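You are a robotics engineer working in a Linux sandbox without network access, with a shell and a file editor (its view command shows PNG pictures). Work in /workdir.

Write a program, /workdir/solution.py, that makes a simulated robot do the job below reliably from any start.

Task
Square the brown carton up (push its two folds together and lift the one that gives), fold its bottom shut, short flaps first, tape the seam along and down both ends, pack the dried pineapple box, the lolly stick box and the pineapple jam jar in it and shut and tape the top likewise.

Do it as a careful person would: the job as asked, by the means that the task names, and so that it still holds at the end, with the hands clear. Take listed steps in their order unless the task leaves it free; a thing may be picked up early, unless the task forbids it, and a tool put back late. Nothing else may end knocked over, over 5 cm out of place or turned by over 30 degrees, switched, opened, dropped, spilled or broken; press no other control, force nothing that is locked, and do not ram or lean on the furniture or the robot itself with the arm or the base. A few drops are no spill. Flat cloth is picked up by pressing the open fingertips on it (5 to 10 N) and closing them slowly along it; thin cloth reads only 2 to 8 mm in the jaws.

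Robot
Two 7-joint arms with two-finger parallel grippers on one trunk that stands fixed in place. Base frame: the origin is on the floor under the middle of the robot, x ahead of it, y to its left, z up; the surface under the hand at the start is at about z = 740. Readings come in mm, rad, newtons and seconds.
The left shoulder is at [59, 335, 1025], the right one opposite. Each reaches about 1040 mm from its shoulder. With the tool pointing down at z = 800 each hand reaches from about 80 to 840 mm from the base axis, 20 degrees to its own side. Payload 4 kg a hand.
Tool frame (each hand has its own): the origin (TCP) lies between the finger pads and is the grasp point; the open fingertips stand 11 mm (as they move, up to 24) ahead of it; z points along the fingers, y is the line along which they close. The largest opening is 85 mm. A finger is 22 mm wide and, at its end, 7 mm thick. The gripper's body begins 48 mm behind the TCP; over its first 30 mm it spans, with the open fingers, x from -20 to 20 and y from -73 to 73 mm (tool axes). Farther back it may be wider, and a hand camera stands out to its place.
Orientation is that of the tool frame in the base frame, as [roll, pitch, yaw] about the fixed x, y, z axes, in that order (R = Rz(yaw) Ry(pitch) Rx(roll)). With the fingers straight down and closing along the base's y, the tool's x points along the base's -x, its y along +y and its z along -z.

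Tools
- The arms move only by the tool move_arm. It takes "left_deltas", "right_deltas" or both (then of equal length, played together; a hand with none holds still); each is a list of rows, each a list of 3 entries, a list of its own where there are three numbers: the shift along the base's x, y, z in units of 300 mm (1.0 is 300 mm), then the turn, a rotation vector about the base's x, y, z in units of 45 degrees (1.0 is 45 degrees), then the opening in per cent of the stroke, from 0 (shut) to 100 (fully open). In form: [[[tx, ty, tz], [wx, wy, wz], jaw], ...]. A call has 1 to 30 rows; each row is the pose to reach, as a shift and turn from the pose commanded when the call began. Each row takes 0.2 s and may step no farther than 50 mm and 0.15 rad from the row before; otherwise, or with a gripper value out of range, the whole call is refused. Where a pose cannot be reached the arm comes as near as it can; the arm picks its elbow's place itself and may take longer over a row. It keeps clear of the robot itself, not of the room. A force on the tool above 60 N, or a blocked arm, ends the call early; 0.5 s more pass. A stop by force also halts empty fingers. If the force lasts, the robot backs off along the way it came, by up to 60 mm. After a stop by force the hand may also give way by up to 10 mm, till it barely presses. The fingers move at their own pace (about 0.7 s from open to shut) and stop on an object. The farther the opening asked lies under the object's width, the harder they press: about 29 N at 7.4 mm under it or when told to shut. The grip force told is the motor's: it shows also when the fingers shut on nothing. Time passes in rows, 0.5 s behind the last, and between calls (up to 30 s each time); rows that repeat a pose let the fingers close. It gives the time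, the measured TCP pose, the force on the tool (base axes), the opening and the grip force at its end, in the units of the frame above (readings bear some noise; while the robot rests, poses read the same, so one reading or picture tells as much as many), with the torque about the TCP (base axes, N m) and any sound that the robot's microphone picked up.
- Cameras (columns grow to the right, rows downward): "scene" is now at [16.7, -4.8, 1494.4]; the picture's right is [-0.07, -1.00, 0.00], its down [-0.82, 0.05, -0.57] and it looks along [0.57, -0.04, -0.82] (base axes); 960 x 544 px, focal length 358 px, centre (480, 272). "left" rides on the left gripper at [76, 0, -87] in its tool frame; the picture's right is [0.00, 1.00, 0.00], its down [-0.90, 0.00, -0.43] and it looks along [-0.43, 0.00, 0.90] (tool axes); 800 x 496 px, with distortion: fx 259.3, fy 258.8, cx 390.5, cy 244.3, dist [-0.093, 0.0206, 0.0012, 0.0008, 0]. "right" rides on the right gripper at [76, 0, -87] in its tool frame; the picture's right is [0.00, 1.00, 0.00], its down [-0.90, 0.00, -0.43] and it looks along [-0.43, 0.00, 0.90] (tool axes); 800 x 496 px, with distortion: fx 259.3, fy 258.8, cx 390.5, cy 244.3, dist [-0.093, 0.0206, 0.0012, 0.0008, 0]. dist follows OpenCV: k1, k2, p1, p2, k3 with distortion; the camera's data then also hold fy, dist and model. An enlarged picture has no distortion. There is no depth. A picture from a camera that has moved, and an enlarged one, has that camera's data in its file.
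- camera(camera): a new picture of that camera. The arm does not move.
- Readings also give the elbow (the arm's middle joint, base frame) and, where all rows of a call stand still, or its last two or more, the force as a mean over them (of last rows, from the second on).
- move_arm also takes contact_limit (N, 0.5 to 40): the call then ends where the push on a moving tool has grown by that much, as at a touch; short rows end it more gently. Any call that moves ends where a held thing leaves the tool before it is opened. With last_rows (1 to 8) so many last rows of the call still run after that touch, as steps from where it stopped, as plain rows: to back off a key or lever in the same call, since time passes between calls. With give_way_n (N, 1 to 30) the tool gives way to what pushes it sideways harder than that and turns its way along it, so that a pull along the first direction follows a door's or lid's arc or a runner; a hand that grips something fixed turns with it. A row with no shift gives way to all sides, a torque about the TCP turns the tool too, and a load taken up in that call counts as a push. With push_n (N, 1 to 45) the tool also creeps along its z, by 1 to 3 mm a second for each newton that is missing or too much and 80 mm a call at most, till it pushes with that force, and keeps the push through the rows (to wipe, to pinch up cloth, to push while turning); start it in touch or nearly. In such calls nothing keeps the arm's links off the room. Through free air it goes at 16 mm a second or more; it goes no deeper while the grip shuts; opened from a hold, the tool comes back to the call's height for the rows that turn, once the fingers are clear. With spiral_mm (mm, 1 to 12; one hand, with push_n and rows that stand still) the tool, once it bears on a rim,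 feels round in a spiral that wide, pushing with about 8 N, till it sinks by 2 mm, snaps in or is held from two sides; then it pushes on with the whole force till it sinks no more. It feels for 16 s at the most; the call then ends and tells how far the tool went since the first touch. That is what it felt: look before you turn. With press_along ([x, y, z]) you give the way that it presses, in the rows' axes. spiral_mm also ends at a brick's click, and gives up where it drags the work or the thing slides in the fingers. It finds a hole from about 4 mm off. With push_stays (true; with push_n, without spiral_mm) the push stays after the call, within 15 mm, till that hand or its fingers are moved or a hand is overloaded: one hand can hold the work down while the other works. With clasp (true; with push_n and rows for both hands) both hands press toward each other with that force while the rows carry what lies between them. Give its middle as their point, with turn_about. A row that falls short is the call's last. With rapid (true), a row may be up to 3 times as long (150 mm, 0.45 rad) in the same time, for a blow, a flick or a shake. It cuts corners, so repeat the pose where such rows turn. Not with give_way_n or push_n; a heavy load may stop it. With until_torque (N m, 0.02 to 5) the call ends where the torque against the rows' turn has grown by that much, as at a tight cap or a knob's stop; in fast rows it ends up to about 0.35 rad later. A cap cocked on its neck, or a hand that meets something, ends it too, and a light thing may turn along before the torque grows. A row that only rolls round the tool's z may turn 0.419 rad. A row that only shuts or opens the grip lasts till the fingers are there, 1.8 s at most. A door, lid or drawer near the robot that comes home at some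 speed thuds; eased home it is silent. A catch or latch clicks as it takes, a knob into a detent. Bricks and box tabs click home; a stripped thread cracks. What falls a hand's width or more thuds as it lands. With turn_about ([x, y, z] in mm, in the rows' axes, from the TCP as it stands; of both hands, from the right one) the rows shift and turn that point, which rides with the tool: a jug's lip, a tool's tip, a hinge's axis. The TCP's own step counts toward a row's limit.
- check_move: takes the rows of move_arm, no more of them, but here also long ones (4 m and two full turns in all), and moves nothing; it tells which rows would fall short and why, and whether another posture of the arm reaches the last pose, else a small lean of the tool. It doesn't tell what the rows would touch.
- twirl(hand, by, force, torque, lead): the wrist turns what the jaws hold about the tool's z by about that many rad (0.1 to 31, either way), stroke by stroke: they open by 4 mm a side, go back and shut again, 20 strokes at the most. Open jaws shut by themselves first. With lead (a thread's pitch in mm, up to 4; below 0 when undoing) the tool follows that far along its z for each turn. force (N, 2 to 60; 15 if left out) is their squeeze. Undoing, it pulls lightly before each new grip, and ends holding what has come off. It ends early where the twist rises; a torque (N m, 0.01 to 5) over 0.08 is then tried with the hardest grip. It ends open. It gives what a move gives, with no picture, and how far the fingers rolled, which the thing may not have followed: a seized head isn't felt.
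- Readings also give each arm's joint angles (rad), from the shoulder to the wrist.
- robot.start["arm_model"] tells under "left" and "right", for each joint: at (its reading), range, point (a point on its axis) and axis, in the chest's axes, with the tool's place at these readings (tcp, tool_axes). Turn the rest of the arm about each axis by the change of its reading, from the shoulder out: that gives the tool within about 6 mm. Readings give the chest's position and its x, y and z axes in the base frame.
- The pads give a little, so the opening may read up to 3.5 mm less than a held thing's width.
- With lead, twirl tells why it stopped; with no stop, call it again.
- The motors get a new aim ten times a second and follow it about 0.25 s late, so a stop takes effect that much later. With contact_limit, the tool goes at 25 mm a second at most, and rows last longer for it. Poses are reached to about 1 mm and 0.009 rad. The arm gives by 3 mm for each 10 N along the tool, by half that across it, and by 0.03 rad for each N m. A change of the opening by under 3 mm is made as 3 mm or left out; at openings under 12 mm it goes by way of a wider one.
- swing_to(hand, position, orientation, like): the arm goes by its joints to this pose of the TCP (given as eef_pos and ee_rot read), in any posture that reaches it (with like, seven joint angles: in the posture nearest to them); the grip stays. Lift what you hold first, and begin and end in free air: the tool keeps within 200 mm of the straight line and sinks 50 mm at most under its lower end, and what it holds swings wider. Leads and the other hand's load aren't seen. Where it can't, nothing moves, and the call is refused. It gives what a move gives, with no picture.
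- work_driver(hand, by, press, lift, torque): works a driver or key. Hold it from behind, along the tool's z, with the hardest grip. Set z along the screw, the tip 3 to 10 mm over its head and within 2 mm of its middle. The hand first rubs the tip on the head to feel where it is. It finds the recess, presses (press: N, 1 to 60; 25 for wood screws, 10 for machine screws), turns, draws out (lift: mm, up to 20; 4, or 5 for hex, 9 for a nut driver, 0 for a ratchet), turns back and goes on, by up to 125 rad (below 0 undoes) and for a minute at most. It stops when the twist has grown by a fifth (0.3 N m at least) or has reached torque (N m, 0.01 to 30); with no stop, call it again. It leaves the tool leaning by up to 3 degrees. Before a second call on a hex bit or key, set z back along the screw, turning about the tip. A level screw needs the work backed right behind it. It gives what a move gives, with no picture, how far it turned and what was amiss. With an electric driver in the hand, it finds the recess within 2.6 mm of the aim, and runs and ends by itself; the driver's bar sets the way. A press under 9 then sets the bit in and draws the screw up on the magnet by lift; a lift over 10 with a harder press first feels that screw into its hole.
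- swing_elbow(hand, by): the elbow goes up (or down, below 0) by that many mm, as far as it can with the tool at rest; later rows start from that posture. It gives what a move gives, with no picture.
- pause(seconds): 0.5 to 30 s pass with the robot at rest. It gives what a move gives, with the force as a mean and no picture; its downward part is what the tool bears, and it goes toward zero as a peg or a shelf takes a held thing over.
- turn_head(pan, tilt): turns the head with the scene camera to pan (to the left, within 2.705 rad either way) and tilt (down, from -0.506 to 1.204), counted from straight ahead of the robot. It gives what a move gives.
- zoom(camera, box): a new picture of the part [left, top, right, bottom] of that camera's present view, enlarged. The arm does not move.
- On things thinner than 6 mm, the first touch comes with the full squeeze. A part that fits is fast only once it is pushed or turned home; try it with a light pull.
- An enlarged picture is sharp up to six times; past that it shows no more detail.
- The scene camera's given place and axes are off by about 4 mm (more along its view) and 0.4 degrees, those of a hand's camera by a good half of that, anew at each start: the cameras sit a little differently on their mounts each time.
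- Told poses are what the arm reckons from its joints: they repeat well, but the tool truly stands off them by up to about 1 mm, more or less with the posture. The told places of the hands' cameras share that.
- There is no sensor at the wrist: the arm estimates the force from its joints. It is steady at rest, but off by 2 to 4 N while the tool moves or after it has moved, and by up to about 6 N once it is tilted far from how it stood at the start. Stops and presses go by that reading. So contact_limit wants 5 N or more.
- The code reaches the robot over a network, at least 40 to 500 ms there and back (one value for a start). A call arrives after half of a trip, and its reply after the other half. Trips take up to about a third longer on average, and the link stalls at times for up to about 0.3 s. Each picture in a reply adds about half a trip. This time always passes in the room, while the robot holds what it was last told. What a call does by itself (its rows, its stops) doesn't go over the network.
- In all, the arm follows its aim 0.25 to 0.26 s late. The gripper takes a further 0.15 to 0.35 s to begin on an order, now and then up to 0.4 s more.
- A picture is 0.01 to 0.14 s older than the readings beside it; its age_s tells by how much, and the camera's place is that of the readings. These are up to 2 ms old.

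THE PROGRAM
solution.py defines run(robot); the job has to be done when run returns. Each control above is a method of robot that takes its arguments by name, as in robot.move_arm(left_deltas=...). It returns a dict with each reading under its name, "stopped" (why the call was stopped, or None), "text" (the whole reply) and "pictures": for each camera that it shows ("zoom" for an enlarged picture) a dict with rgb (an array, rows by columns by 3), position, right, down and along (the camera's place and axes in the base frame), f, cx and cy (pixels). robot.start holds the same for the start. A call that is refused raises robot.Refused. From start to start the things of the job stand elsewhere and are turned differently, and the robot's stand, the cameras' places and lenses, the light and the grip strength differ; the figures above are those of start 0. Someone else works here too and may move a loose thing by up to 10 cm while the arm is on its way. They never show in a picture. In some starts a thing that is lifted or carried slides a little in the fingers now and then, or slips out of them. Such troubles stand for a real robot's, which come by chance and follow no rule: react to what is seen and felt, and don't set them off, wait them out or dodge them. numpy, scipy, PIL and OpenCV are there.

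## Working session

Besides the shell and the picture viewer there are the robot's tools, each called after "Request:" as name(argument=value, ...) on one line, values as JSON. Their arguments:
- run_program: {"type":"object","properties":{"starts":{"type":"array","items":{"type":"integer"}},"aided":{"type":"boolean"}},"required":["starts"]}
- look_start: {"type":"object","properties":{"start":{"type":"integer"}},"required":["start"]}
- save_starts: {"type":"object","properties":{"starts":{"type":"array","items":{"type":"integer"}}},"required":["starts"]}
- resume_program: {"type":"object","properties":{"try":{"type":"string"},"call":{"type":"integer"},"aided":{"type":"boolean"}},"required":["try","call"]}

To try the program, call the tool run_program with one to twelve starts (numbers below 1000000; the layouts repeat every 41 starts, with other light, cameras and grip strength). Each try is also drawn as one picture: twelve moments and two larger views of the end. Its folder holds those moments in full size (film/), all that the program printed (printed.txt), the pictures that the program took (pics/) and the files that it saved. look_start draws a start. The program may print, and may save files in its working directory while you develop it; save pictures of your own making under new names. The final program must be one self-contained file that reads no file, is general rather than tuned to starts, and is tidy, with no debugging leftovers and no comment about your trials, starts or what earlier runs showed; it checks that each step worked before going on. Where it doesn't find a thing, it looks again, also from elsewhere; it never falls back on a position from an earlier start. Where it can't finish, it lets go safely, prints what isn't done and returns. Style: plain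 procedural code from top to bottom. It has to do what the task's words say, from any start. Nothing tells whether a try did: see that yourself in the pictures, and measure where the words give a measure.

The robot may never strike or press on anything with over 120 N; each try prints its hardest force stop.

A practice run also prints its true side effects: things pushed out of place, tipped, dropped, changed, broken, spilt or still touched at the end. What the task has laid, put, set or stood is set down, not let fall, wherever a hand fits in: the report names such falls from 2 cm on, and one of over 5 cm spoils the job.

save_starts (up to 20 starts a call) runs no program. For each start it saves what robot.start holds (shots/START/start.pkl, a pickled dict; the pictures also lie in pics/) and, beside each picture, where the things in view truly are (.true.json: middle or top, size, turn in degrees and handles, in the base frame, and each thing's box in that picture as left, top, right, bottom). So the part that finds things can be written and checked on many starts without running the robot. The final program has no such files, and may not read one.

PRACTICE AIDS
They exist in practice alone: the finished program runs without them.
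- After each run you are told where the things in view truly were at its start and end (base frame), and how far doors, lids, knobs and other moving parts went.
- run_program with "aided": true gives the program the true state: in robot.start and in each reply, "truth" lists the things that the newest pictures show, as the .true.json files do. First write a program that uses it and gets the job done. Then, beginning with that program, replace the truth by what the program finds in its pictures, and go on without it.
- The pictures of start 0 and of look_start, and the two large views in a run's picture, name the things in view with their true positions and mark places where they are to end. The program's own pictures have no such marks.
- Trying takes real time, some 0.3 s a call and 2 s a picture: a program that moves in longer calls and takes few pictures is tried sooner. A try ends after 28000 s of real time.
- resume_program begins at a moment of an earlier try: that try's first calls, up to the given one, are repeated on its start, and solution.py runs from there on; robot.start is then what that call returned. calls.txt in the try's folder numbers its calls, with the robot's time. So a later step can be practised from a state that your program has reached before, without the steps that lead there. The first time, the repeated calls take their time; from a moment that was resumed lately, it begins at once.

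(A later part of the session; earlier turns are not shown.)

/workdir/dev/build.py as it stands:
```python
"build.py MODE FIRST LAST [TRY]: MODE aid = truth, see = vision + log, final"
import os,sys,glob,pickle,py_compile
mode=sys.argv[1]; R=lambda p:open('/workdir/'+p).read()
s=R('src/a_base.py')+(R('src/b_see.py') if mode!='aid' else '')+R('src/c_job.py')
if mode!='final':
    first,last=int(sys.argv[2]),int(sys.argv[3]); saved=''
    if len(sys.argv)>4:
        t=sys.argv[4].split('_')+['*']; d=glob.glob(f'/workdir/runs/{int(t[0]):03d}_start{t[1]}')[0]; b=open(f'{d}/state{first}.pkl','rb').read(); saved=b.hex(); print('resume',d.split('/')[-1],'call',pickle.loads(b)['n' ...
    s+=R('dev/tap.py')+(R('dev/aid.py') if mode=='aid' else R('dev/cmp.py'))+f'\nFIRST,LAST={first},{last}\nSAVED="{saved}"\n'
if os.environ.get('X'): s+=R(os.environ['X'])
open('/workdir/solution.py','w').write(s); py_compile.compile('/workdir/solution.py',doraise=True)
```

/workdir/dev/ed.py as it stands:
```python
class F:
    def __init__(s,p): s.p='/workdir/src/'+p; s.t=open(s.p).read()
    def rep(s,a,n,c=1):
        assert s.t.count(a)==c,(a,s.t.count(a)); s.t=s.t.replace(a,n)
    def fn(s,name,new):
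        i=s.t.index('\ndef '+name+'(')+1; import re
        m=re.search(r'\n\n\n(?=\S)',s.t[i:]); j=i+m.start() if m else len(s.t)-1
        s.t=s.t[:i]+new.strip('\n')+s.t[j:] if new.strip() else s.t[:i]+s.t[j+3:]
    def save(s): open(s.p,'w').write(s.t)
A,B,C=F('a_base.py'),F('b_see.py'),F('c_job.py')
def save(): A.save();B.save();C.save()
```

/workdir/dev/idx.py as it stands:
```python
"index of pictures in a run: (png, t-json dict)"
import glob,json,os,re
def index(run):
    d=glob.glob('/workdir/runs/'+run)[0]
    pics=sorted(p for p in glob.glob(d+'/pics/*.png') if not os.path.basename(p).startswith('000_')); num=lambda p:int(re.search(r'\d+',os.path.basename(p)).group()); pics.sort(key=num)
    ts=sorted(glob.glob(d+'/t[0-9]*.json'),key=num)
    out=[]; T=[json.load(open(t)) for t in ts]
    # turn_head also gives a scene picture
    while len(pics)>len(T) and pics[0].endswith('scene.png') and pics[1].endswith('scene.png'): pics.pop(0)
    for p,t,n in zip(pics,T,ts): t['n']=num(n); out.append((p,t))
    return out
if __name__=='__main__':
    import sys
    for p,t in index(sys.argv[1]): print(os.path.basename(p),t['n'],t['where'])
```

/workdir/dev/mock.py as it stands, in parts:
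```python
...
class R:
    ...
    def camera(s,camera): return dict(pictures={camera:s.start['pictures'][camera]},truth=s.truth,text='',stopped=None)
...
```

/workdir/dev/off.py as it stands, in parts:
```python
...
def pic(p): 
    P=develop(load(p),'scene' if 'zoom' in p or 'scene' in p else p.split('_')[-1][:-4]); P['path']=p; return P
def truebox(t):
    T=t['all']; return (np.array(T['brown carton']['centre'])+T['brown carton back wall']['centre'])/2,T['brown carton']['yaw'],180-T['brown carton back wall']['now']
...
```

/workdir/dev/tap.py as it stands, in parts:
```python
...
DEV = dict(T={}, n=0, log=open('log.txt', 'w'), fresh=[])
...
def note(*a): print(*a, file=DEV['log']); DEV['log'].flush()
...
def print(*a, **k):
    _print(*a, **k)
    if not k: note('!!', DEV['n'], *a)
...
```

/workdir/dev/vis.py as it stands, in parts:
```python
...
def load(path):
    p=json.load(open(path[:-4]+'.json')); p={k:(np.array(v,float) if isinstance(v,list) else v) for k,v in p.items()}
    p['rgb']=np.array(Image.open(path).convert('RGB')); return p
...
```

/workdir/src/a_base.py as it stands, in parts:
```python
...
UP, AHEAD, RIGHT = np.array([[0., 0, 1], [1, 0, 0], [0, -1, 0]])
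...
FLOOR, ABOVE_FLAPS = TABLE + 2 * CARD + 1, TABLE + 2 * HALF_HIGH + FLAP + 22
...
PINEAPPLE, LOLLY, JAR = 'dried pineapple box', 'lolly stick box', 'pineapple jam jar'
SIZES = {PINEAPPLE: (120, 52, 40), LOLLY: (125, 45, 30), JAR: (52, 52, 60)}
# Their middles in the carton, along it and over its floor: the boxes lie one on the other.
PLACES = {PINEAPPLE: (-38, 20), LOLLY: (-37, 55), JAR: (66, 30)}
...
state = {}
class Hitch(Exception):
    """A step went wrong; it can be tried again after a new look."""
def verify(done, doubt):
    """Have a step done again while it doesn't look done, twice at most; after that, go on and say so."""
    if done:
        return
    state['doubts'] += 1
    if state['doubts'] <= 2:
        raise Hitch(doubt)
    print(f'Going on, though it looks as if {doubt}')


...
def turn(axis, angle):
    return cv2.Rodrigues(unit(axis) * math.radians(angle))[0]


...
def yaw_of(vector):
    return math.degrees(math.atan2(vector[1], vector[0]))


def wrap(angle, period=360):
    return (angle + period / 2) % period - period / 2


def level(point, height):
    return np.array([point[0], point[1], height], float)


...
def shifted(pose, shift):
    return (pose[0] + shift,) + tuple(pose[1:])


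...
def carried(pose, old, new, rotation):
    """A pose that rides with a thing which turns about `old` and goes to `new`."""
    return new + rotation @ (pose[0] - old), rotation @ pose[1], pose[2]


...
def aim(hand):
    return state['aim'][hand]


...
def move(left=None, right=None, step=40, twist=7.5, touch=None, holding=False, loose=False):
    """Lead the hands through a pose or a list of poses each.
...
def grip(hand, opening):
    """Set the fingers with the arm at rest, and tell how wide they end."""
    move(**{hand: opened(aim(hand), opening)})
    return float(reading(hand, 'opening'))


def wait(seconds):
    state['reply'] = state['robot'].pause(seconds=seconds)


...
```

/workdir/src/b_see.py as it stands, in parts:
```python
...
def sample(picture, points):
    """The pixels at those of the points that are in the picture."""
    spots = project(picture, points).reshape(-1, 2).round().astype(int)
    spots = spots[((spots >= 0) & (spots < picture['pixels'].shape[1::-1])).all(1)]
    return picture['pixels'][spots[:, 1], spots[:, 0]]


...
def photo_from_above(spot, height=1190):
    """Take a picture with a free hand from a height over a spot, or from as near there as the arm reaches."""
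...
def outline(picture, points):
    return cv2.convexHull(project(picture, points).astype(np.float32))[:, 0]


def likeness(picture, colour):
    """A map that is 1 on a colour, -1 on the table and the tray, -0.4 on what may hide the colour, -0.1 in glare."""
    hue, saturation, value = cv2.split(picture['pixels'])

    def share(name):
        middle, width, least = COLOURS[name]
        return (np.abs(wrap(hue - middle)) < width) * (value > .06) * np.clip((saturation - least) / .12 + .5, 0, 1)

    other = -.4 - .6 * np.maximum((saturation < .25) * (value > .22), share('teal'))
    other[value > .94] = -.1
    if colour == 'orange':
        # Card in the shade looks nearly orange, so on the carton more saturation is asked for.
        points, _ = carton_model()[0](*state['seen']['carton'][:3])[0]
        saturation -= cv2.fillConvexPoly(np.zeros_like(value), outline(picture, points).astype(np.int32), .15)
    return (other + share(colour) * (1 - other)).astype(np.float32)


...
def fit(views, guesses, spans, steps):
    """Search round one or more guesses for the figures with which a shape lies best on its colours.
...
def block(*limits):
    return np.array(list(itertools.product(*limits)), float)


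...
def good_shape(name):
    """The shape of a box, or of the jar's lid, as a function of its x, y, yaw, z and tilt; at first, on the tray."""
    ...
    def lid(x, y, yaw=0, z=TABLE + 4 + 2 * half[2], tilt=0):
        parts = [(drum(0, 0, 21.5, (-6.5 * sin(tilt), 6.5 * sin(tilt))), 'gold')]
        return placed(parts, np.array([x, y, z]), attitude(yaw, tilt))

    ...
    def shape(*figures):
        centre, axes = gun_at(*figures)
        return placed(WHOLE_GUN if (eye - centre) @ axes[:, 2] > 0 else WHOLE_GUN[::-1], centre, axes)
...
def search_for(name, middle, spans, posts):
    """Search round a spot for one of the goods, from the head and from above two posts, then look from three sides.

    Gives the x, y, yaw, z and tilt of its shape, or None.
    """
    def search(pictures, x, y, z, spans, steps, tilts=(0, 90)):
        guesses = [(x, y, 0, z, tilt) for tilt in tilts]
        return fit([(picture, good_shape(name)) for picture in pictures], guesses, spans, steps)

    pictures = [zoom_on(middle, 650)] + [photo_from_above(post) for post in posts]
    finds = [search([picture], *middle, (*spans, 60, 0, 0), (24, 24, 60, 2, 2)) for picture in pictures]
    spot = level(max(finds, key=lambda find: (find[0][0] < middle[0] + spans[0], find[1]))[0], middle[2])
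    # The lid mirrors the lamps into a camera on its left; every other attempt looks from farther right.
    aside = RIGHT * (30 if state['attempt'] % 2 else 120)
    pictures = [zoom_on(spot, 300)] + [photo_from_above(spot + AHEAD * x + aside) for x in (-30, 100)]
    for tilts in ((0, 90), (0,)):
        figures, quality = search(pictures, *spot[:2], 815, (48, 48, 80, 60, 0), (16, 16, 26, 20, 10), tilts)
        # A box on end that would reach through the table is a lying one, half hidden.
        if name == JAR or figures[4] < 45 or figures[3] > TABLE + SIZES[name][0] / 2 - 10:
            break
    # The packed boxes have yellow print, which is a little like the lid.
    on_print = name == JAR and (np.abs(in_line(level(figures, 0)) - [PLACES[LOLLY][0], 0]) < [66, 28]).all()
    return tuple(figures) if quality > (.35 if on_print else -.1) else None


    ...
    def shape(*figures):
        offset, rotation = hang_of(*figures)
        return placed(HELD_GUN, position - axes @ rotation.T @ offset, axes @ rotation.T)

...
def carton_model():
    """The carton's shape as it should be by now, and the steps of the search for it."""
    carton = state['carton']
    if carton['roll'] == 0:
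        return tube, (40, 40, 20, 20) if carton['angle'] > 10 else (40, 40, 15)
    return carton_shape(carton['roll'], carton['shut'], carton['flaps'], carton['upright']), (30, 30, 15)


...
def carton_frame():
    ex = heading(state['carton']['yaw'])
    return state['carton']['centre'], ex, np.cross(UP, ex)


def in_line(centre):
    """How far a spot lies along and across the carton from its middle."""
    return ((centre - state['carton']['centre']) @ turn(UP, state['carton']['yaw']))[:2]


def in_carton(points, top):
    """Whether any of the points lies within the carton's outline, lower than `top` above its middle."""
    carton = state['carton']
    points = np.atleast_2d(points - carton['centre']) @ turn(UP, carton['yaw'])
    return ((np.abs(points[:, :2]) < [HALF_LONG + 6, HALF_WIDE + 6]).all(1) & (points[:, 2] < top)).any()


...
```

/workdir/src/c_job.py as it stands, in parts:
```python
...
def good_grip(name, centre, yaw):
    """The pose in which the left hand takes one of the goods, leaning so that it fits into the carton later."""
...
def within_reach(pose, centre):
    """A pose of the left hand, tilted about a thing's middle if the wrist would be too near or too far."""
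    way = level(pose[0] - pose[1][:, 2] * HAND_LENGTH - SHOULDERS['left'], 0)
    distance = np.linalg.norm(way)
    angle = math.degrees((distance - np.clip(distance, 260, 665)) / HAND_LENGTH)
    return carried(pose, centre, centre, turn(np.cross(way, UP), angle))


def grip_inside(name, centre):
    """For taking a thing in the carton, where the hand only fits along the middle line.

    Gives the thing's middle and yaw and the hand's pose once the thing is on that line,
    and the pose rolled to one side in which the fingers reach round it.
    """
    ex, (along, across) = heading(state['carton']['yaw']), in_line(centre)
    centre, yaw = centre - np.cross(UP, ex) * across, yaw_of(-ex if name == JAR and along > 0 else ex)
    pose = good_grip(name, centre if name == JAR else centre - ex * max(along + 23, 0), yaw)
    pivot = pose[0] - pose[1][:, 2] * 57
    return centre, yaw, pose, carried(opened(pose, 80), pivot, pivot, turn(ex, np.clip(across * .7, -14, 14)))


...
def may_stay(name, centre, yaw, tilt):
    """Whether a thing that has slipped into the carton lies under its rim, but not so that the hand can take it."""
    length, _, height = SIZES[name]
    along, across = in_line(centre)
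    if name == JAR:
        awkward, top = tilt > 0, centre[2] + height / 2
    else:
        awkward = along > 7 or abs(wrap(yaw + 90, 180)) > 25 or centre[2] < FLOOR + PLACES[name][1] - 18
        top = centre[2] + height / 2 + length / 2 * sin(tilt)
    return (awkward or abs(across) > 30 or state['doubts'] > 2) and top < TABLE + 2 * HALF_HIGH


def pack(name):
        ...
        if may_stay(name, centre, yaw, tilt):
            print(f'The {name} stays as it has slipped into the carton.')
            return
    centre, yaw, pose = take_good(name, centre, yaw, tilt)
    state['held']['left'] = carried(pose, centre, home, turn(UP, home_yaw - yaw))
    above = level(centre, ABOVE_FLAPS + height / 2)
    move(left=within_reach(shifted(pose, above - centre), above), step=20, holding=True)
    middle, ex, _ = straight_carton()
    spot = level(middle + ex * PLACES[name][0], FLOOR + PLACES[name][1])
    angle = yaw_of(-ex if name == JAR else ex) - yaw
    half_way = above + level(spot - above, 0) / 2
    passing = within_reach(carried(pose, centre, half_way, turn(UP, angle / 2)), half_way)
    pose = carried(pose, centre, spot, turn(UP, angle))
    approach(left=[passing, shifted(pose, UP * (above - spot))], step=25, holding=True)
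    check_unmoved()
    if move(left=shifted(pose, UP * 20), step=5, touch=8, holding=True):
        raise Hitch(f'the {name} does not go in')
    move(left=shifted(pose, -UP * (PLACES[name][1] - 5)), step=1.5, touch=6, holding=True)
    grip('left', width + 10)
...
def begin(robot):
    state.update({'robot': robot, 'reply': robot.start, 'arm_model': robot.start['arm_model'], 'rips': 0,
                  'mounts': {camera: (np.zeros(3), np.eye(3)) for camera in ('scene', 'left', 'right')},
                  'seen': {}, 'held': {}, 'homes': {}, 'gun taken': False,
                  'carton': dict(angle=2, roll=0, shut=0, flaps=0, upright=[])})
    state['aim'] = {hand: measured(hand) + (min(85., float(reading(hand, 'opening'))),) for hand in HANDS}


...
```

```bash
cd /workdir && python3 dev/idx.py 081_start509 | awk '$2>=309 && $2<=345' | cut -c1-150; python3 dev/idx.py 081_start509 | awk '$2>=560 && $2<=578' | cut -c1-150; cat dev/mont.py; cat dev/xg.py
```

```text
358_left.png 309 ['pack:1505', 'take_good:1725']
363_zoom.png 314 ['find_carton:695', 'seek:562']
364_zoom.png 315 ['spot_fallen_good:640', 'search_for:621']
366_right.png 317 ['spot_fallen_good:640', 'search_for:621']
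370_right.png 320 ['spot_fallen_good:640', 'search_for:621']
372_zoom.png 322 ['spot_fallen_good:640', 'search_for:626']
374_right.png 324 ['spot_fallen_good:640', 'search_for:626']
377_right.png 327 ['spot_fallen_good:640', 'search_for:626']
379_zoom.png 329 ['spot_fallen_good:641', 'search_for:621']
381_left.png 331 ['spot_fallen_good:641', 'search_for:621']
384_left.png 334 ['spot_fallen_good:641', 'search_for:621']
386_zoom.png 336 ['spot_fallen_good:641', 'search_for:626']
388_left.png 338 ['spot_fallen_good:641', 'search_for:626']
391_left.png 341 ['spot_fallen_good:641', 'search_for:626']
396_zoom.png 345 ['find_carton:695', 'seek:562']
620_zoom.png 562 ['find_carton:695', 'seek:562']
621_zoom.png 563 ['spot_fallen_good:640', 'search_for:621']
623_right.png 565 ['spot_fallen_good:640', 'search_for:621']
626_right.png 568 ['spot_fallen_good:640', 'search_for:621']
628_zoom.png 570 ['spot_fallen_good:640', 'search_for:626']
630_right.png 572 ['spot_fallen_good:640', 'search_for:626']
633_right.png 575 ['spot_fallen_good:640', 'search_for:626']
import sys
from PIL import Image, ImageDraw
def mont(files,out,cols=2,w=800):
    ims=[Image.open(f).convert('RGB') for f in files]
    ims=[i.resize((w,int(i.height*w/i.width)),Image.LANCZOS) for i in ims]
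    h=max(i.height for i in ims); rows=(len(ims)+cols-1)//cols
    M=Image.new('RGB',(w*cols,h*rows))
    for k,(i,f) in enumerate(zip(ims,files)):
        M.paste(i,((k%cols)*w,(k//cols)*h)); ImageDraw.Draw(M).text(((k%cols)*w+3,(k//cols)*h+3),f.split('/')[-1],fill=(255,255,0))
    M.save(out)
if __name__=='__main__':
    mont(sys.argv[3:],'/tmp/m.png',int(sys.argv[1]),int(sys.argv[2]))

# ---- deliberate drops of the goods, to practise the recovery
import random
_move = move
DROP = dict(plan=[], rows=0)
def goods_status(): return ' '.join(f"{n[:3]}{np.array(DEV['T'][n]['centre']).astype(int)}y{DEV['T'][n]['yaw']:.0f}t{DEV['T'][n]['tilt']}" for n in SIZES if n in DEV['T'])
def move(left=None, right=None, step=40, **k):
    k['step'] = step
    if DROP['plan'] and left is not None and 'left' in state['held'] and k.get('holding'):
        phase, share = DROP['plan'][0]; DROP['rows'] += 1
        if DROP['rows'] == phase:
            rows = spread({'left': left if isinstance(left, list) else [left]}, step, k.get('twist', 7.5))['left']; n = max(1, int(len(rows) * share)); o = aim('left')[2]
            _move(left=rows[:n] + [opened(p, o + 14) for p in (rows[n:] + rows[-1:] * 3)[:3]], **{**k, 'holding': False, 'touch': None, 'step': step * 1.01}); wait(1); _move(left=opened(aim('left'), o))
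            DROP['plan'].pop(0); DROP['rows'] = 0; state['doubts'] = 0; at = aim('left')[0]; state['robot'].camera(camera='left'); note(DEV['n'], 'DROP', phase, share, at, goods_status())
            raise Hitch('dropped on purpose')
    return _move(left, right, **k)
_carry = carry_out
def carry_out(task, step, *a):
    if step is pack: DROP.update(plan=list(random.Random(int(state['robot'].start['left_eef_pos'][0]*10)).choice(PLAN[a[0][:3]])), rows=0)
    r = _carry(task, step, *a); DROP['plan'] = []
    if step is pack: note('PACKED' if r else 'FAILED', a[0], goods_status())
    return r or step is pack

def spot_fallen_good(name, _f=spot_fallen_good):
    r = _f(name); note(DEV['n'], 'SPOT', r[0], round(r[1]), round(r[2]), 'true', *[x for x in goods_status().replace('[ ', '[').split(name[:3])[1:]][:1]); return r
```

```bash
cd /workdir && P=runs/081_start509/pics; python3 dev/mont.py 3 560 $P/364_zoom.png $P/366_right.png $P/370_right.png $P/372_zoom.png $P/374_right.png $P/377_right.png
```

```text
(no output)
```

View /tmp/m.png

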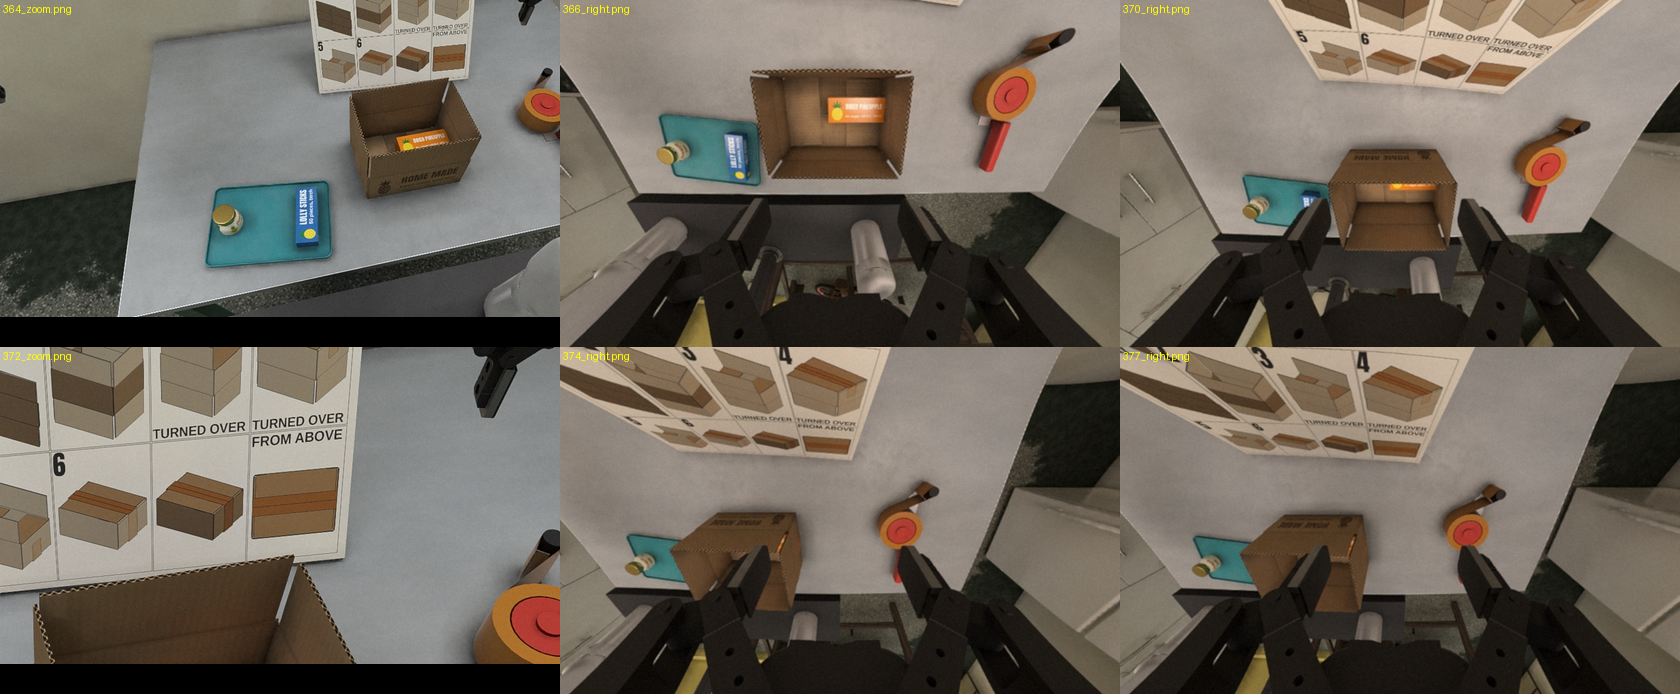

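```bash
cd /workdir && cat > /tmp/t1.py <<'E'
exec(open('/workdir/dev/off.py').read())
I=dict((p.split('/')[-1],(p,t)) for p,t in index('081_start509'))
p,t=I['364_zoom.png']; c,y,a=truebox(t); print(c,y)
state['carton']=dict(angle=90,roll=270,shut=1,flaps=90,upright=[],centre=level(c,790),yaw=-90); state['seen']={'carton':np.array([c[0],c[1],-90,90])}
for n in ('364_zoom.png','366_right.png','370_right.png'):
    P=pic(I[n][0])
    for tilt in (0,90):
        t0=time.time(); f,q=fit([(P,good_shape(PINEAPPLE))],[(470,70,0,785,tilt)],(260,480,60,0,0),(24,24,60,2,2)); print(n,tilt,f,round(q,2),round(time.time()-t0,1))
    f,q=fit([(P,good_shape(PINEAPPLE))],[(442,-277,-90,767,0)],(0,0,0,0,0),(24,24,60,2,2)); print('  at truth',f,round(q,2))
E
python3 /tmp/t1.py
```

```text
[ 428.5 -228.   790. ] 90.0
364_zoom.png 0 [ 471.8 -266.   -87.6  784.4    0.7] 0.14 0.3
364_zoom.png 90 [ 468.8 -247.5   14.4  778.2   98. ] 0.09 0.3
  at truth [ 483.  -272.6  -90.1  765.8    0. ] 0.15
366_right.png 0 [278. 550. -60. 785.   0.] -1 0.3
366_right.png 90 [ 445.6 -232.9  -60.4  785.9   89.5] 0.08 0.3
  at truth [ 444.2 -278.   -88.7  774.8    2.4] -0.07
370_right.png 0 [470. 550. -60. 785.   0.] -1 0.3
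370_right.png 90 [ 689.5 -426.8   -6.3  777.1   97.5] 0.14 0.3
  at truth [ 411.4 -282.2  -68.6  768.2    1.7] -0.11
```

```bash
cd /workdir && cat > /tmp/t2.py <<'E'
exec(open('/workdir/dev/off.py').read())
import glob,os
runs=sorted({os.path.dirname(p).split('/')[-1] for p in glob.glob('/workdir/runs/*/t1*.json')})
rows=[]
for r in runs:
    if int(r[:3])<55: continue
    try: I=index(r)
    except Exception as e: continue
    n=0
    for p,t in I:
        w=' '.join(t['where'])
        if not ('is_packed' in w or 'search_for' in w or 'spot_fallen_good' in w): continue
        T=t.get('all',{})
        if PINEAPPLE not in T or LOLLY not in T: continue
        try: c,y,a=truebox(t)
        except Exception: continue
        b=T[PINEAPPLE]; l=T[LOLLY]
        state['carton']=dict(angle=90,roll=270,shut=1,flaps=90,upright=[],centre=level(c,790),yaw=y); state['seen']={'carton':np.array([c[0],c[1],y,90])}
        if not in_carton(np.array(b['centre']),np.inf) or in_carton(np.array(l['centre']),np.inf) or b['tilt']>10 or 'zoom' in p: continue
        P=pic(p)
        if np.linalg.norm((P['position']-b['centre'])[:2])>130: continue
        R=turn(UP,b['yaw']); pts=np.array(b['centre'])+block(range(-52,53,4),range(-18,19,3),[20])@R.T
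        s=sample(P,pts); 
        o=outline(P,np.array(b['centre'])+block((-72,72),(-38,38),(-20,24))@R.T)
        m=cv2.fillConvexPoly(np.zeros(P['pixels'].shape[:2],np.uint8),outline(P,c*[1,1,0]+block((-108,108),(-78,78),(745,915))@turn(UP,y).T).astype(np.int32),1); cv2.fillConvexPoly(m,o.astype(np.int32),0)
        k=P['pixels'][m>0]; k=k[np.abs(k[:,0]-29)<11]
        L=likeness(P,'orange')
        print(r,os.path.basename(p),'box hsv',np.round(np.percentile(s,[25,50,75],axis=0).T*[[1],[100],[100]]).astype(int).tolist(),'card s',(np.percentile(k[:,1],[50,90,98])*100).astype(int),'v',(np.percentile(k[:,2],[50,90,98])*100).astype(int),'like %.2f'%sample(dict(P,pixels=L[...,None]),pts).mean())
        n+=1
        if n>=1: break
E
python3 /tmp/t2.py 2>&1 | tail -60
```

```text
069_start216 298_right.png box hsv [[30, 30, 33], [57, 68, 78], [79, 83, 87]] card s [46 51 53] v [33 45 52] like 0.36
069_start218 297_right.png box hsv [[29, 29, 31], [60, 76, 82], [76, 81, 86]] card s [46 53 55] v [33 43 52] like 0.39
069_start235 312_right.png box hsv [[31, 37, 46], [50, 64, 77], [90, 92, 94]] card s [46 53 55] v [40 59 67] like 0.31
071_start321 305_right.png box hsv [[27, 28, 29], [58, 71, 78], [71, 77, 85]] card s [42 52 53] v [34 42 47] like 0.46
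071_start338 291_right.png box hsv [[30, 31, 34], [51, 68, 79], [85, 90, 94]] card s [44 55 56] v [40 51 59] like 0.34
074_start469 286_right.png box hsv [[30, 31, 36], [27, 43, 63], [90, 91, 93]] card s [48 52 54] v [36 53 62] like -0.13
075_start338 290_right.png box hsv [[30, 30, 33], [55, 69, 80], [81, 87, 91]] card s [44 55 57] v [38 49 57] like 0.33
075_start413 293_right.png box hsv [[28, 28, 30], [59, 74, 80], [76, 82, 88]] card s [45 51 52] v [35 43 51] like 0.44
075_start469 294_right.png box hsv [[30, 31, 36], [40, 56, 66], [94, 95, 97]] card s [48 52 54] v [38 56 66] like 0.21
075_start474 348_right.png box hsv [[28, 28, 30], [54, 73, 80], [71, 75, 80]] card s [45 51 53] v [31 39 46] like 0.36
076_start338 290_right.png box hsv [[30, 31, 34], [52, 68, 80], [83, 88, 92]] card s [44 55 57] v [39 50 59] like 0.27
076_start469 298_right.png box hsv [[33, 35, 44], [37, 53, 65], [95, 96, 97]] card s [47 51 54] v [41 61 72] like 0.20
076_start472 288_right.png box hsv [[27, 28, 30], [59, 73, 79], [59, 64, 70]] card s [46 58 61] v [25 34 42] like 0.40
076_start474 676_right.png box hsv [[28, 28, 30], [56, 74, 81], [67, 71, 77]] card s [46 51 53] v [30 37 44] like 0.38
077_start338 287_right.png box hsv [[29, 30, 34], [56, 69, 79], [84, 89, 93]] card s [44 55 57] v [39 49 57] like 0.34
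077_start480 407_right.png box hsv [[28, 28, 30], [55, 66, 76], [82, 89, 94]] card s [45 48 49] v [35 49 58] like 0.35
077_start481 280_right.png box hsv [[29, 30, 33], [59, 69, 79], [73, 79, 85]] card s [47 53 56] v [32 42 51] like 0.40
077_start482 302_right.png box hsv [[28, 28, 30], [60, 77, 80], [74, 80, 87]] card s [43 50 52] v [37 47 52] like 0.44
078_start338 294_right.png box hsv [[29, 31, 36], [53, 68, 79], [86, 92, 96]] card s [43 54 56] v [40 51 59] like 0.37
078_start483 297_right.png box hsv [[28, 28, 30], [55, 70, 78], [80, 88, 95]] card s [45 55 57] v [32 45 50] like 0.46
078_start485 300_right.png box hsv [[31, 33, 38], [34, 49, 62], [89, 90, 92]] card s [49 55 58] v [37 55 65] like -0.07
079_start483 361_right.png box hsv [[28, 28, 30], [54, 70, 77], [72, 80, 87]] card s [46 56 59] v [29 41 46] like 0.42
079_start485 302_right.png box hsv [[31, 33, 37], [36, 49, 64], [87, 89, 91]] card s [50 55 59] v [37 55 65] like -0.08
081_start509 366_right.png box hsv [[26, 28, 34], [34, 49, 64], [81, 88, 89]] card s [47 53 55] v [32 48 54] like -0.27
```

```bash
cd /workdir && grep -H "stays as" runs/081_*/printed.txt | cut -c1-150; for d in runs/081_start*; do echo $d; grep "SPOT\|PACKED\|FAILED" $d/log.txt | tail -4 | cut -c1-170; done
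```

```text
runs/081_start573/printed.txt:The dried pineapple box stays as it has slipped into the carton.
runs/081_start573/printed.txt:The pineapple jam jar stays as it has slipped into the carton.
runs/081_start492
FAILED dried pineapple box dri[214 712  26]y-62t90 lol[569 207 759]y-166t0 pin[608  47 774]y-166t0
FAILED lolly stick box dri[214 712  26]y-62t90 lol[662 640  15]y7t0 pin[608  47 774]y-166t0
PACKED pineapple jam jar dri[214 712  26]y-62t90 lol[662 640  15]y7t0 pin[ 431 -269  777]y179t0
runs/081_start509
1232 SPOT [345.5 189.1 771. ] 68 0 true [346 190 774]y47t0
1264 SPOT [345.2 185.9 771. ] 68 0 true [345 188 774]y46t0
1295 SPOT [344.7 185.1 771. ] 68 0 true [345 186 774]y46t0
FAILED pineapple jam jar dri[ 441 -277  767]y-89t0 lol[583 665  15]y-67t0 pin[344 189 774]y46t0
runs/081_start573
725 SPOT [444.9 204.7 769. ] 12 90 true [439 211 774]y0t0
761 SPOT [445.7 232.2 771. ] 82 0 true [444 234 774]y71t0
792 SPOT [ 433.6 -265.8  793.1] -88 90 true [439 212 774]y72t0
PACKED pineapple jam jar dri[ 431 -255  767]y-88t180 lol[ 431 -159  787]y-88t156 pin[439 212 774]y72t0
```

```bash
cd /workdir && cat > /tmp/t3.py <<'E'
exec(open('/workdir/dev/off.py').read())
import glob,os
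runs=sorted({os.path.dirname(p).split('/')[-1] for p in glob.glob('/workdir/runs/*/t1*.json')})
out=[]
for r in runs:
    if int(r[:3])<66: continue
    try: I=index(r)
    except Exception as e: continue
    best=(0,'',0)
    J=[(p,t) for p,t in I if any(k in ' '.join(t['where']) for k in('measure_hang','spot_fallen_gun','search_for','reach_for'))]
    for p,t in J[::max(1,len(J)//14)]:
        try: c,y,a=truebox(t)
        except Exception: continue
        T=t['all']
        if PINEAPPLE in T and np.linalg.norm((np.array(T[PINEAPPLE]['centre'])-c)[:2])<150 and 'search_for' in ' '.join(t['where']): continue
        P=pic(p)
        m=cv2.fillConvexPoly(np.zeros(P['pixels'].shape[:2],np.uint8),outline(P,c*[1,1,0]+block((-108,108),(-78,78),(745,840))@turn(UP,y).T).astype(np.int32),1)
        k=P['pixels'][m>0]
        if len(k)<500: continue
        k=k[(np.abs(k[:,0]-29)<11)&(k[:,1]>.42)&(k[:,1]<.6)]
        if len(k)>200: best=max(best,(round(float(np.percentile(k[:,2],95)),2),os.path.basename(p),t['where'][-1]))
    print(r,best)
E
python3 /tmp/t3.py 2>&1 | sort -t'(' -k2 | tail -14
```

```text
071_start321 (0.84, '586_right.png', 'measure_hang:659')
066_start155 (0.86, '432_right.png', 'measure_hang:641')
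071_start338 (0.86, '445_right.png', 'measure_hang:659')
076_start469 (0.87, '216_right.png', 'measure_hang:665')
066_start152 (0.87, '233_right.png', 'measure_hang:641')
066_start147 (0.87, '452_right.png', 'measure_hang:641')
069_start218 (0.88, '462_right.png', 'measure_hang:659')
074_start469 (0.89, '215_right.png', 'measure_hang:659')
066_start139 (0.89, '433_right.png', 'measure_hang:641')
075_start469 (0.9, '218_right.png', 'measure_hang:663')
077_start480 (0.93, '338_right.png', 'measure_hang:665')
069_start235 (0.94, '478_right.png', 'measure_hang:659')
066_start150 (0.96, '256_right.png', 'measure_hang:641')
066_start151 (0.96, '447_right.png', 'measure_hang:641')
```

```bash
cd /workdir && nproc && cat > /tmp/cases.py <<'E'
exec(open('/workdir/dev/off.py').read())
import glob,os,pickle,re
runs=sorted({os.path.dirname(p).split('/')[-1] for p in glob.glob('/workdir/runs/*/t1*.json')})
cases=[]
for r in runs:
    if int(r[:3])<60: continue
    try: I=index(r)
    except Exception as e: continue
    log=open(f'/workdir/runs/{r}/log.txt').read() if os.path.exists(f'/workdir/runs/{r}/log.txt') else ''
    marks=[(int(m.group(1)),m.group(2)) for m in re.finditer(r'!! (\d+) While trying to pack the ([a-z ]+):',log)]
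    k=0; seen=set()
    while k<len(I)-5:
        w=[' '.join(t['where']) for _,t in I[k:k+6]]
        if all('search_for' in x for x in w) and 'zoom' in I[k][0] and 'zoom' in I[k+3][0] and I[k][1]['where'][-1]!=I[k+3][1]['where'][-1] and I[k][1]['where'][0]==I[k+3][1]['where'][0]:
            t=I[k][1]; name=[m for n,m in marks if n<=t['n']]
            if name and name[-1] in t['all']:
                name=name[-1]; first=I[k-1][1]['where'][0].split(':')[0]!='spot_fallen_good'
                key=(name,first,tuple(np.round(np.array(t['all'][name]['centre'])/8)))
                if key not in seen and t['all'][name]['centre'][2]>700: seen.add(key); cases.append((r,name,first,[p for p,_ in I[k:k+6]],t))
            k+=6
        else: k+=1
pickle.dump(cases,open('/tmp/cases.pkl','wb')); print(len(cases))
import collections; print(collections.Counter((c[1],c[2]) for c in cases))
E
python3 /tmp/cases.py
```

```text
2
50
Counter({('pineapple jam jar', True): 25, ('pineapple jam jar', False): 9, ('dried pineapple box', True): 7, ('lolly stick box', True): 6, ('lolly stick box', False): 2, ('dried pineapple box', False): 1})
```

```bash
cd /workdir && cat > /tmp/e1.py <<'E'
exec(open('/workdir/dev/ed.py').read())
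B.rep("""        # Card in the shade looks nearly orange, so on the carton more saturation is asked for.
        points, _ = carton_model()[0](*state['seen']['carton'][:3])[0]
        saturation -= cv2.fillConvexPoly(np.zeros_like(value), outline(picture, points).astype(np.int32), .15)
""","""        # Card in the shade looks nearly orange, but within the open carton it is never bright.
        points, _ = carton_model()[0](*state['seen']['carton'][:3])[0]
        on_carton = cv2.fillConvexPoly(np.zeros_like(value), outline(picture, points).astype(np.int32), 1)
        is_open = (state['carton']['roll'], state['carton']['shut']) == (270, 1)
        saturation -= on_carton * np.where(is_open & (value > .76), -.1, .15)
""")
save()
E
python3 /tmp/e1.py; cat > /tmp/ev.py <<'E'
exec(open('/workdir/dev/off.py').read())
import pickle
cases=pickle.load(open('/tmp/cases.pkl','rb'))
sel=sys.argv[1]
for r,name,first,ps,t in cases:
    if sel not in name or not first: continue
    c,y,a=truebox(t); T=t['all'][name]
    state['carton']=dict(angle=90,roll=270,shut=1,flaps=90,upright=[],centre=level(c,790),yaw=-90+wrap(y+90,180)); state['seen']={'carton':np.array([c[0],c[1],y,90])}; state['attempt']=1
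    P=[pic(p) for p in ps]; q=list(P); log=[]
    zoom_on=lambda *a:q.pop(0); photo_from_above=lambda *a:q.pop(0)
    _fit=globals().setdefault('_fit0',fit)
    def fit(*a): 
        o=_fit(*a); log.append(o); return o
    try: res=search_for(name,np.array([470,70,785]),(260,480),[0,0])
    except IndexError: res='more'
    print(r[:3],r[9:],ps[0].split('/')[-1][:-9],'true',np.array(T['centre']).astype(int),int(T['yaw']),T['tilt'],'in' if in_carton(np.array(T['centre']),np.inf) else '  ','|',' '.join(f"({f[0]:.0f},{f[1]:.0f},t{f[4]:.0f}:{k:.2f})" for f,k in log),'->',res if res is None or res=='more' else np.array(res).astype(int))
E
(python3 /tmp/ev.py box > /tmp/ev1.txt &  python3 /tmp/ev.py jar > /tmp/ev2.txt; wait); cat /tmp/ev1.txt /tmp/ev2.txt | sed -E 's/\[ +/[/g; s/  +/ /g'
```

```text
081 492 350 true [410 437 1069] -163 22 | (740,-404,t1:0.19) (326,550,t0:-1.00) (494,550,t0:-1.00) (357,576,t87:-0.71) (339,566,t-40:-0.86) -> None
081 492 716 true [409 437 1067] -163 22 | (536,-289,t90:-0.40) (302,550,t0:-1.00) (494,550,t0:-1.00) (424,-230,t90:-1.00) (424,-177,t40:-1.00) -> None
081 509 302 true [601 -49 800] 58 90 | (621,-37,t90:0.72) (607,-43,t91:0.75) (601,-42,t91:0.86) (602,-48,t89:0.75) -> [602 -48 -39 796 89]
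081 509 331 true [337 103 764] -8 0 | (329,112,t1:0.47) (342,93,t7:0.53) (346,95,t7:0.55) (339,109,t10:0.21) -> [338 108 -8 754 9]
081 509 364 true [442 -277 767] -90 0 in | (471,-266,t1:0.20) (445,-276,t2:0.27) (689,-427,t98:0.14) (364,-277,t40:-1.00) -> None
081 509 659 true [409 437 1069] 17 22 | (562,-302,t92:-0.40) (254,550,t0:-1.00) (446,550,t0:-1.00) (450,-238,t106:-1.00) (450,-207,t40:-1.00) -> None
081 573 295 true [600 -30 800] -132 90 | (615,-36,t92:0.69) (602,-23,t90:0.33) (596,-22,t89:0.41) (598,-29,t88:0.45) -> [597 -29 -39 800 88]
081 573 323 true [514 176 764] -116 180 | (504,166,t-1:0.66) (508,158,t1:0.58) (517,164,t-8:0.66) (516,173,t3:0.66) -> [515 172 65 764 2]
081 573 358 true [431 -255 767] -88 180 in | (448,-260,t-0:0.16) (431,-252,t2:0.82) (398,-253,t5:0.19) (429,-255,t-0:0.65) -> [428 -255 -88 775 0]
081 573 396 true [588 137 806] -24 90 | (611,136,t90:0.73) (592,153,t90:0.91) (581,159,t92:0.97) (591,134,t92:0.63) -> [591 133 -81 807 92]
081 573 422 true [588 139 759] -116 180 | (571,128,t-1:0.76) (576,110,t84:0.92) (588,118,t-1:0.69) (585,136,t1:0.85) -> [584 136 63 768 0]
081 573 455 true [490 -57 802] -95 90 | (513,-70,t91:0.10) (481,-54,t90:0.11) (479,-45,t91:0.31) (489,-55,t92:0.60) -> [489 -54 84 806 91]
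081 573 514 true [429 -184 809] 92 80 in | (475,-216,t87:0.10) (422,-192,t90:0.70) (354,-192,t82:0.18) (427,-196,t89:0.34) -> [426 -195 85 813 88]
078 338 338 true [811 191 770] 0 0 | (470,-147,t90:0.19) (424,-130,t91:0.19) (397,-123,t90:0.11) (423,-135,t88:0.16) -> None
078 338 382 true [329 328 770] -69 0 | (346,337,t88:0.97) (332,337,t90:0.94) (329,337,t90:0.87) (334,324,t34:0.72) -> [334 323 80 806 34]
078 338 414 true [769 302 770] -7 0 | (471,-148,t90:0.17) (424,-129,t90:0.20) (401,-123,t90:0.12) (422,-134,t91:0.17) -> None
078 338 461 true [865 150 770] 7 0 | (471,-148,t90:0.18) (425,-128,t91:0.20) (400,-122,t90:0.11) (423,-134,t91:0.17) -> None
078 338 517 true [432 -278 783] 93 53 in | (469,-144,t91:0.19) (419,-123,t91:0.23) (419,-265,t90:0.37) (425,-272,t86:0.15) -> [425 -272 -38 798 85]
078 483 342 true [812 190 770] 129 0 | (471,-220,t90:0.12) (425,-210,t90:0.25) (398,550,t0:-1.00) (440,-208,t90:0.19) -> None
078 483 382 true [801 254 770] 123 0 | (471,-220,t90:0.12) (421,-212,t90:0.26) (398,550,t0:-1.00) (439,-207,t90:0.18) -> None
078 483 426 true [330 328 770] 56 0 | (333,332,t86:0.99) (323,328,t91:0.72) (323,329,t91:0.66) (329,323,t29:0.55) -> [328 322 80 800 28]
078 483 458 true [771 302 770] 120 0 | (471,-220,t90:0.12) (423,-211,t91:0.25) (398,550,t0:-1.00) (439,-208,t90:0.18) -> None
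078 485 344 true [809 190 770] -110 0 | (457,-269,t92:0.08) (230,502,t0:-1.00) (326,550,t0:-1.00) (426,-254,t95:-0.06) -> None
078 485 388 true [330 327 770] -178 0 | (341,339,t89:1.00) (328,335,t91:0.90) (326,334,t90:0.89) (335,330,t63:0.40) -> [335 329 56 793 63]
078 485 469 true [332 326 770] -178 0 | (342,337,t83:1.00) (331,334,t90:0.91) (327,333,t90:0.89) (338,330,t64:0.40) -> [337 329 53 793 64]
079 483 403 true [331 320 770] 61 0 | (335,325,t82:0.98) (325,319,t90:0.82) (324,321,t90:0.68) (331,316,t8:0.53) -> [330 315 8 795 8]
079 483 441 true [829 188 770] 66 0 | (471,-223,t91:0.13) (421,-215,t92:0.27) (398,550,t0:-1.00) (432,-206,t99:0.14) -> None
079 483 490 true [390 277 777] 66 9 | (396,280,t89:0.99) (421,-215,t92:0.25) (377,281,t90:0.60) (387,272,t-4:0.95) -> [386 271 -64 808 -4]
079 485 344 true [333 320 770] 179 0 | (344,331,t90:1.00) (332,328,t90:0.91) (328,328,t90:0.88) (339,324,t63:0.41) -> [338 323 49 792 62]
079 485 381 true [813 184 770] 177 0 | (447,-265,t90:0.08) (230,502,t0:-1.00) (326,550,t0:-1.00) (446,-263,t99:0.08) -> None
079 485 434 true [440 281 766] -99 91 | (458,267,t91:0.53) (455,255,t91:0.49) (470,252,t92:0.85) (465,278,t93:0.71) -> [464 277 -12 772 93]
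079 485 476 true [430 -315 773] 48 98 in | (446,-266,t90:0.08) (434,-293,t89:0.55) (638,333,t1:-1.00) (431,-288,t103:0.11) -> [430 -287 75 773 102]
081 509 1028 true [343 184 774] -8 0 | (352,203,t-1:0.99) (340,202,t-6:0.96) (331,204,t0:1.00) (341,183,t-0:0.76) -> [340 182 -39 802 0]
081 509 1251 true [345 188 774] -9 0 | (354,208,t1:0.99) (344,199,t89:0.74) (338,201,t91:0.62) (342,184,t98:0.24) -> [341 184 17 804 98]
081 573 593 true [440 213 774] 63 0 | (449,211,t90:0.93) (436,225,t89:0.69) (428,234,t0:1.00) (444,211,t6:0.82) -> [443 210 -76 795 6]
081 573 625 true [440 211 774] 64 0 | (450,209,t89:0.92) (431,-263,t98:0.98) (431,225,t-4:0.96) (409,-175,t119:-1.00) -> None
081 573 664 true [443 226 774] 120 0 | (451,224,t89:0.93) (439,241,t91:0.65) (432,247,t-3:0.98) (446,225,t7:0.83) -> [446 224 -51 795 6]
081 573 811 true [444 234 774] 71 0 | (454,232,t88:0.90) (433,-259,t-6:1.00) (432,257,t-0:1.00) (491,-307,t0:-1.00) -> None
```

```bash
cd /workdir && cat > /tmp/e2.py <<'E'
exec(open('/workdir/dev/ed.py').read())
B.rep("""    pictures = [zoom_on(middle, 650)] + [photo_from_above(post) for post in posts]
""","""    def trust(find):
        \"\"\"The leaflet has print in a box's colour, and the packed boxes have print in that of the lid.\"\"\"
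        spot, quality = level(find[0], 0), find[1]
        return spot[0] < middle[0] + spans[0], quality + in_carton(spot, np.inf) * (-.15 if name == JAR else .15)

    pictures = [zoom_on(middle, 650)] + [photo_from_above(post) for post in posts]
""")
B.rep("level(max(finds, key=lambda find: (find[0][0] < middle[0] + spans[0], find[1]))[0], middle[2])","level(max(finds, key=trust)[0], middle[2])")
B.rep("""    # The packed boxes have yellow print, which is a little like the lid.
    on_print = name == JAR and (np.abs(in_line(level(figures, 0)) - [PLACES[LOLLY][0], 0]) < [66, 28]).all()
""","""    on_print = name == JAR and (np.abs(in_line(level(figures, 0)) - [place_of(LOLLY), 0]) < [66, 28]).all()
""")
B.rep("""def in_carton(points, top):""","""def place_of(name):
    \"\"\"How far along the carton the place of one of the goods is.\"\"\"
    return PLACES[name][0] * state['jar end']


def in_carton(points, top):""")
C.rep("""    centre, yaw = centre - np.cross(UP, ex) * across, yaw_of(-ex if name == JAR and along > 0 else ex)
    pose = good_grip(name, centre if name == JAR else centre - ex * max(along + 23, 0), yaw)
""","""    end = -math.copysign(1, along) if name == JAR else state['jar end']
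    centre, yaw = centre - np.cross(UP, ex) * across, yaw_of(ex * end)
    pose = good_grip(name, centre if name == JAR else centre - ex * end * max(along * end + 23, 0), yaw)
""")
C.rep("""        awkward = along > 7 or abs(wrap(yaw + 90, 180)) > 25 or centre[2] < FLOOR + PLACES[name][1] - 18
""","""        low = centre[2] < FLOOR + PLACES[name][1] - 18
        awkward = along * state['jar end'] > 7 or abs(wrap(yaw + 90, 180)) > 25 or low
""")
C.rep("""        state['doubts'] += 1
        if may_stay(""","""        state['doubts'] += 1
        if name == PINEAPPLE:
            state['jar end'] = -math.copysign(1, in_line(centre)[0])
        if may_stay(""")
C.rep("""    spot = level(middle + ex * PLACES[name][0], FLOOR + PLACES[name][1])
    angle = yaw_of(-ex if name == JAR else ex) - yaw
""","""    spot = level(middle + ex * place_of(name), FLOOR + PLACES[name][1])
    angle = yaw_of(-ex * place_of(name)) - yaw
""")
C.rep("""'homes': {}, 'gun taken': False,""","""'homes': {}, 'gun taken': False, 'jar end': 1,""")
A.rep("# Their middles in the carton, along it and over its floor: the boxes lie one on the other.","# Their middles in the carton, toward the jar's end and over its floor: the boxes lie one on the other.")
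save()
E
python3 /tmp/e2.py; sed -i "s/state\['attempt'\]=1/state['attempt']=1; state['jar end']=1/" /tmp/ev.py; python3 dev/build.py final; python3 dev/lint.py
cat > dev/xm.py <<'E'

# ---- let the pineapple box fall into the carton right of the middle, to practise packing the other way round
TODO = dict(left=[])
def goods_status(): return ' '.join(f"{n[:3]}{np.array(DEV['T'][n]['centre']).astype(int)}y{DEV['T'][n]['yaw']:.0f}t{DEV['T'][n]['tilt']}" for n in SIZES if n in DEV['T'])
def take_good(name, centre, yaw, tilt, _f=take_good):
    r = _f(name, centre, yaw, tilt)
    if name != PINEAPPLE or not TODO['left']: return r
    along, across = TODO['left'].pop(0); centre, yaw, pose = r
    state['held']['left'] = pose
    above = level(centre, ABOVE_FLAPS + 20)
    move(left=within_reach(shifted(pose, above - centre), above), step=20)
    middle, ex, ey = carton_frame(); spot = level(middle + ex * along + ey * across, above[2]); angle = 90 - yaw
    move(left=[carried(pose, centre, (above + spot) / 2, turn(UP, angle / 2)), carried(pose, centre, spot, turn(UP, angle))], step=20)
    move(left=shifted(aim('left'), -UP * 50), step=8, touch=8)
    grip('left', 70); wait(1); del state['held']['left']; move(left=shifted(aim('left'), UP * 100)); state['robot'].camera(camera='left'); note(DEV['n'], 'DROP', along, across, goods_status(), middle)
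    raise Hitch('dropped on purpose')
_carry = carry_out
def carry_out(task, step, *a):
    if step is pack and a[0] == PINEAPPLE: TODO['left'] = [[(45, 0)], [(12, 10)], [(30, -38)], [(5, -12)]][int(state['robot'].start['left_eef_pos'][0] * 10) % 4]
    r = _carry(task, step, *a)
    if step is pack: note('PACKED' if r else 'FAILED', a[0], goods_status(), state['jar end'])
    return r or step is pack
def spot_fallen_good(name, _f=spot_fallen_good):
    r = _f(name); note(DEV['n'], 'SPOT', r[0], round(r[1]), round(r[2]), 'true', *[x for x in goods_status().replace('[ ', '[').split(name[:3])[1:]][:1]); return r
E
X=dev/xm.py python3 dev/build.py see 0 17; (python3 /tmp/ev.py jar > /tmp/ev2.txt); tail -6 /tmp/ev2.txt | sed -E 's/\[ +/[/g; s/  +/ /g'
```

```text
lines 1633 long []
unused top ['run']
keys Counter({'carton': 27, 'held': 11, 'seen': 11, 'picture': 11, 'robot': 9, 'park': 8, 'reply': 7, 'station': 7, 'doubts': 5, 'mounts': 5, 'attempt': 5, 'aim': 4, 'jar end': 4, 'gun home': 4, 'rips': 3, 'view': 2, 'homes': 2, 'arm_model': 1, 'gun taken': 1})
[]
081 509 1028 true [343 184 774] -8 0 | (352,203,t-1:0.99) (340,202,t-6:0.96) (331,204,t0:1.00) (341,183,t-0:0.76) -> [340 182 -39 802 0]
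081 509 1251 true [345 188 774] -9 0 | (354,208,t1:0.99) (344,199,t89:0.74) (338,201,t91:0.62) (342,184,t98:0.24) -> [341 184 17 804 98]
081 573 593 true [440 213 774] 63 0 | (449,211,t90:0.93) (436,225,t89:0.69) (428,234,t0:1.00) (444,211,t6:0.82) -> [443 210 -76 795 6]
081 573 625 true [440 211 774] 64 0 | (450,209,t89:0.92) (431,-263,t98:0.98) (431,225,t-4:0.96) (444,202,t77:0.20) -> [443 201 -88 758 76]
081 573 664 true [443 226 774] 120 0 | (451,224,t89:0.93) (439,241,t91:0.65) (432,247,t-3:0.98) (446,225,t7:0.83) -> [446 224 -51 795 6]
081 573 811 true [444 234 774] 71 0 | (454,232,t88:0.90) (433,-259,t-6:1.00) (432,257,t-0:1.00) (448,231,t3:0.83) -> [448 231 70 796 2]
```

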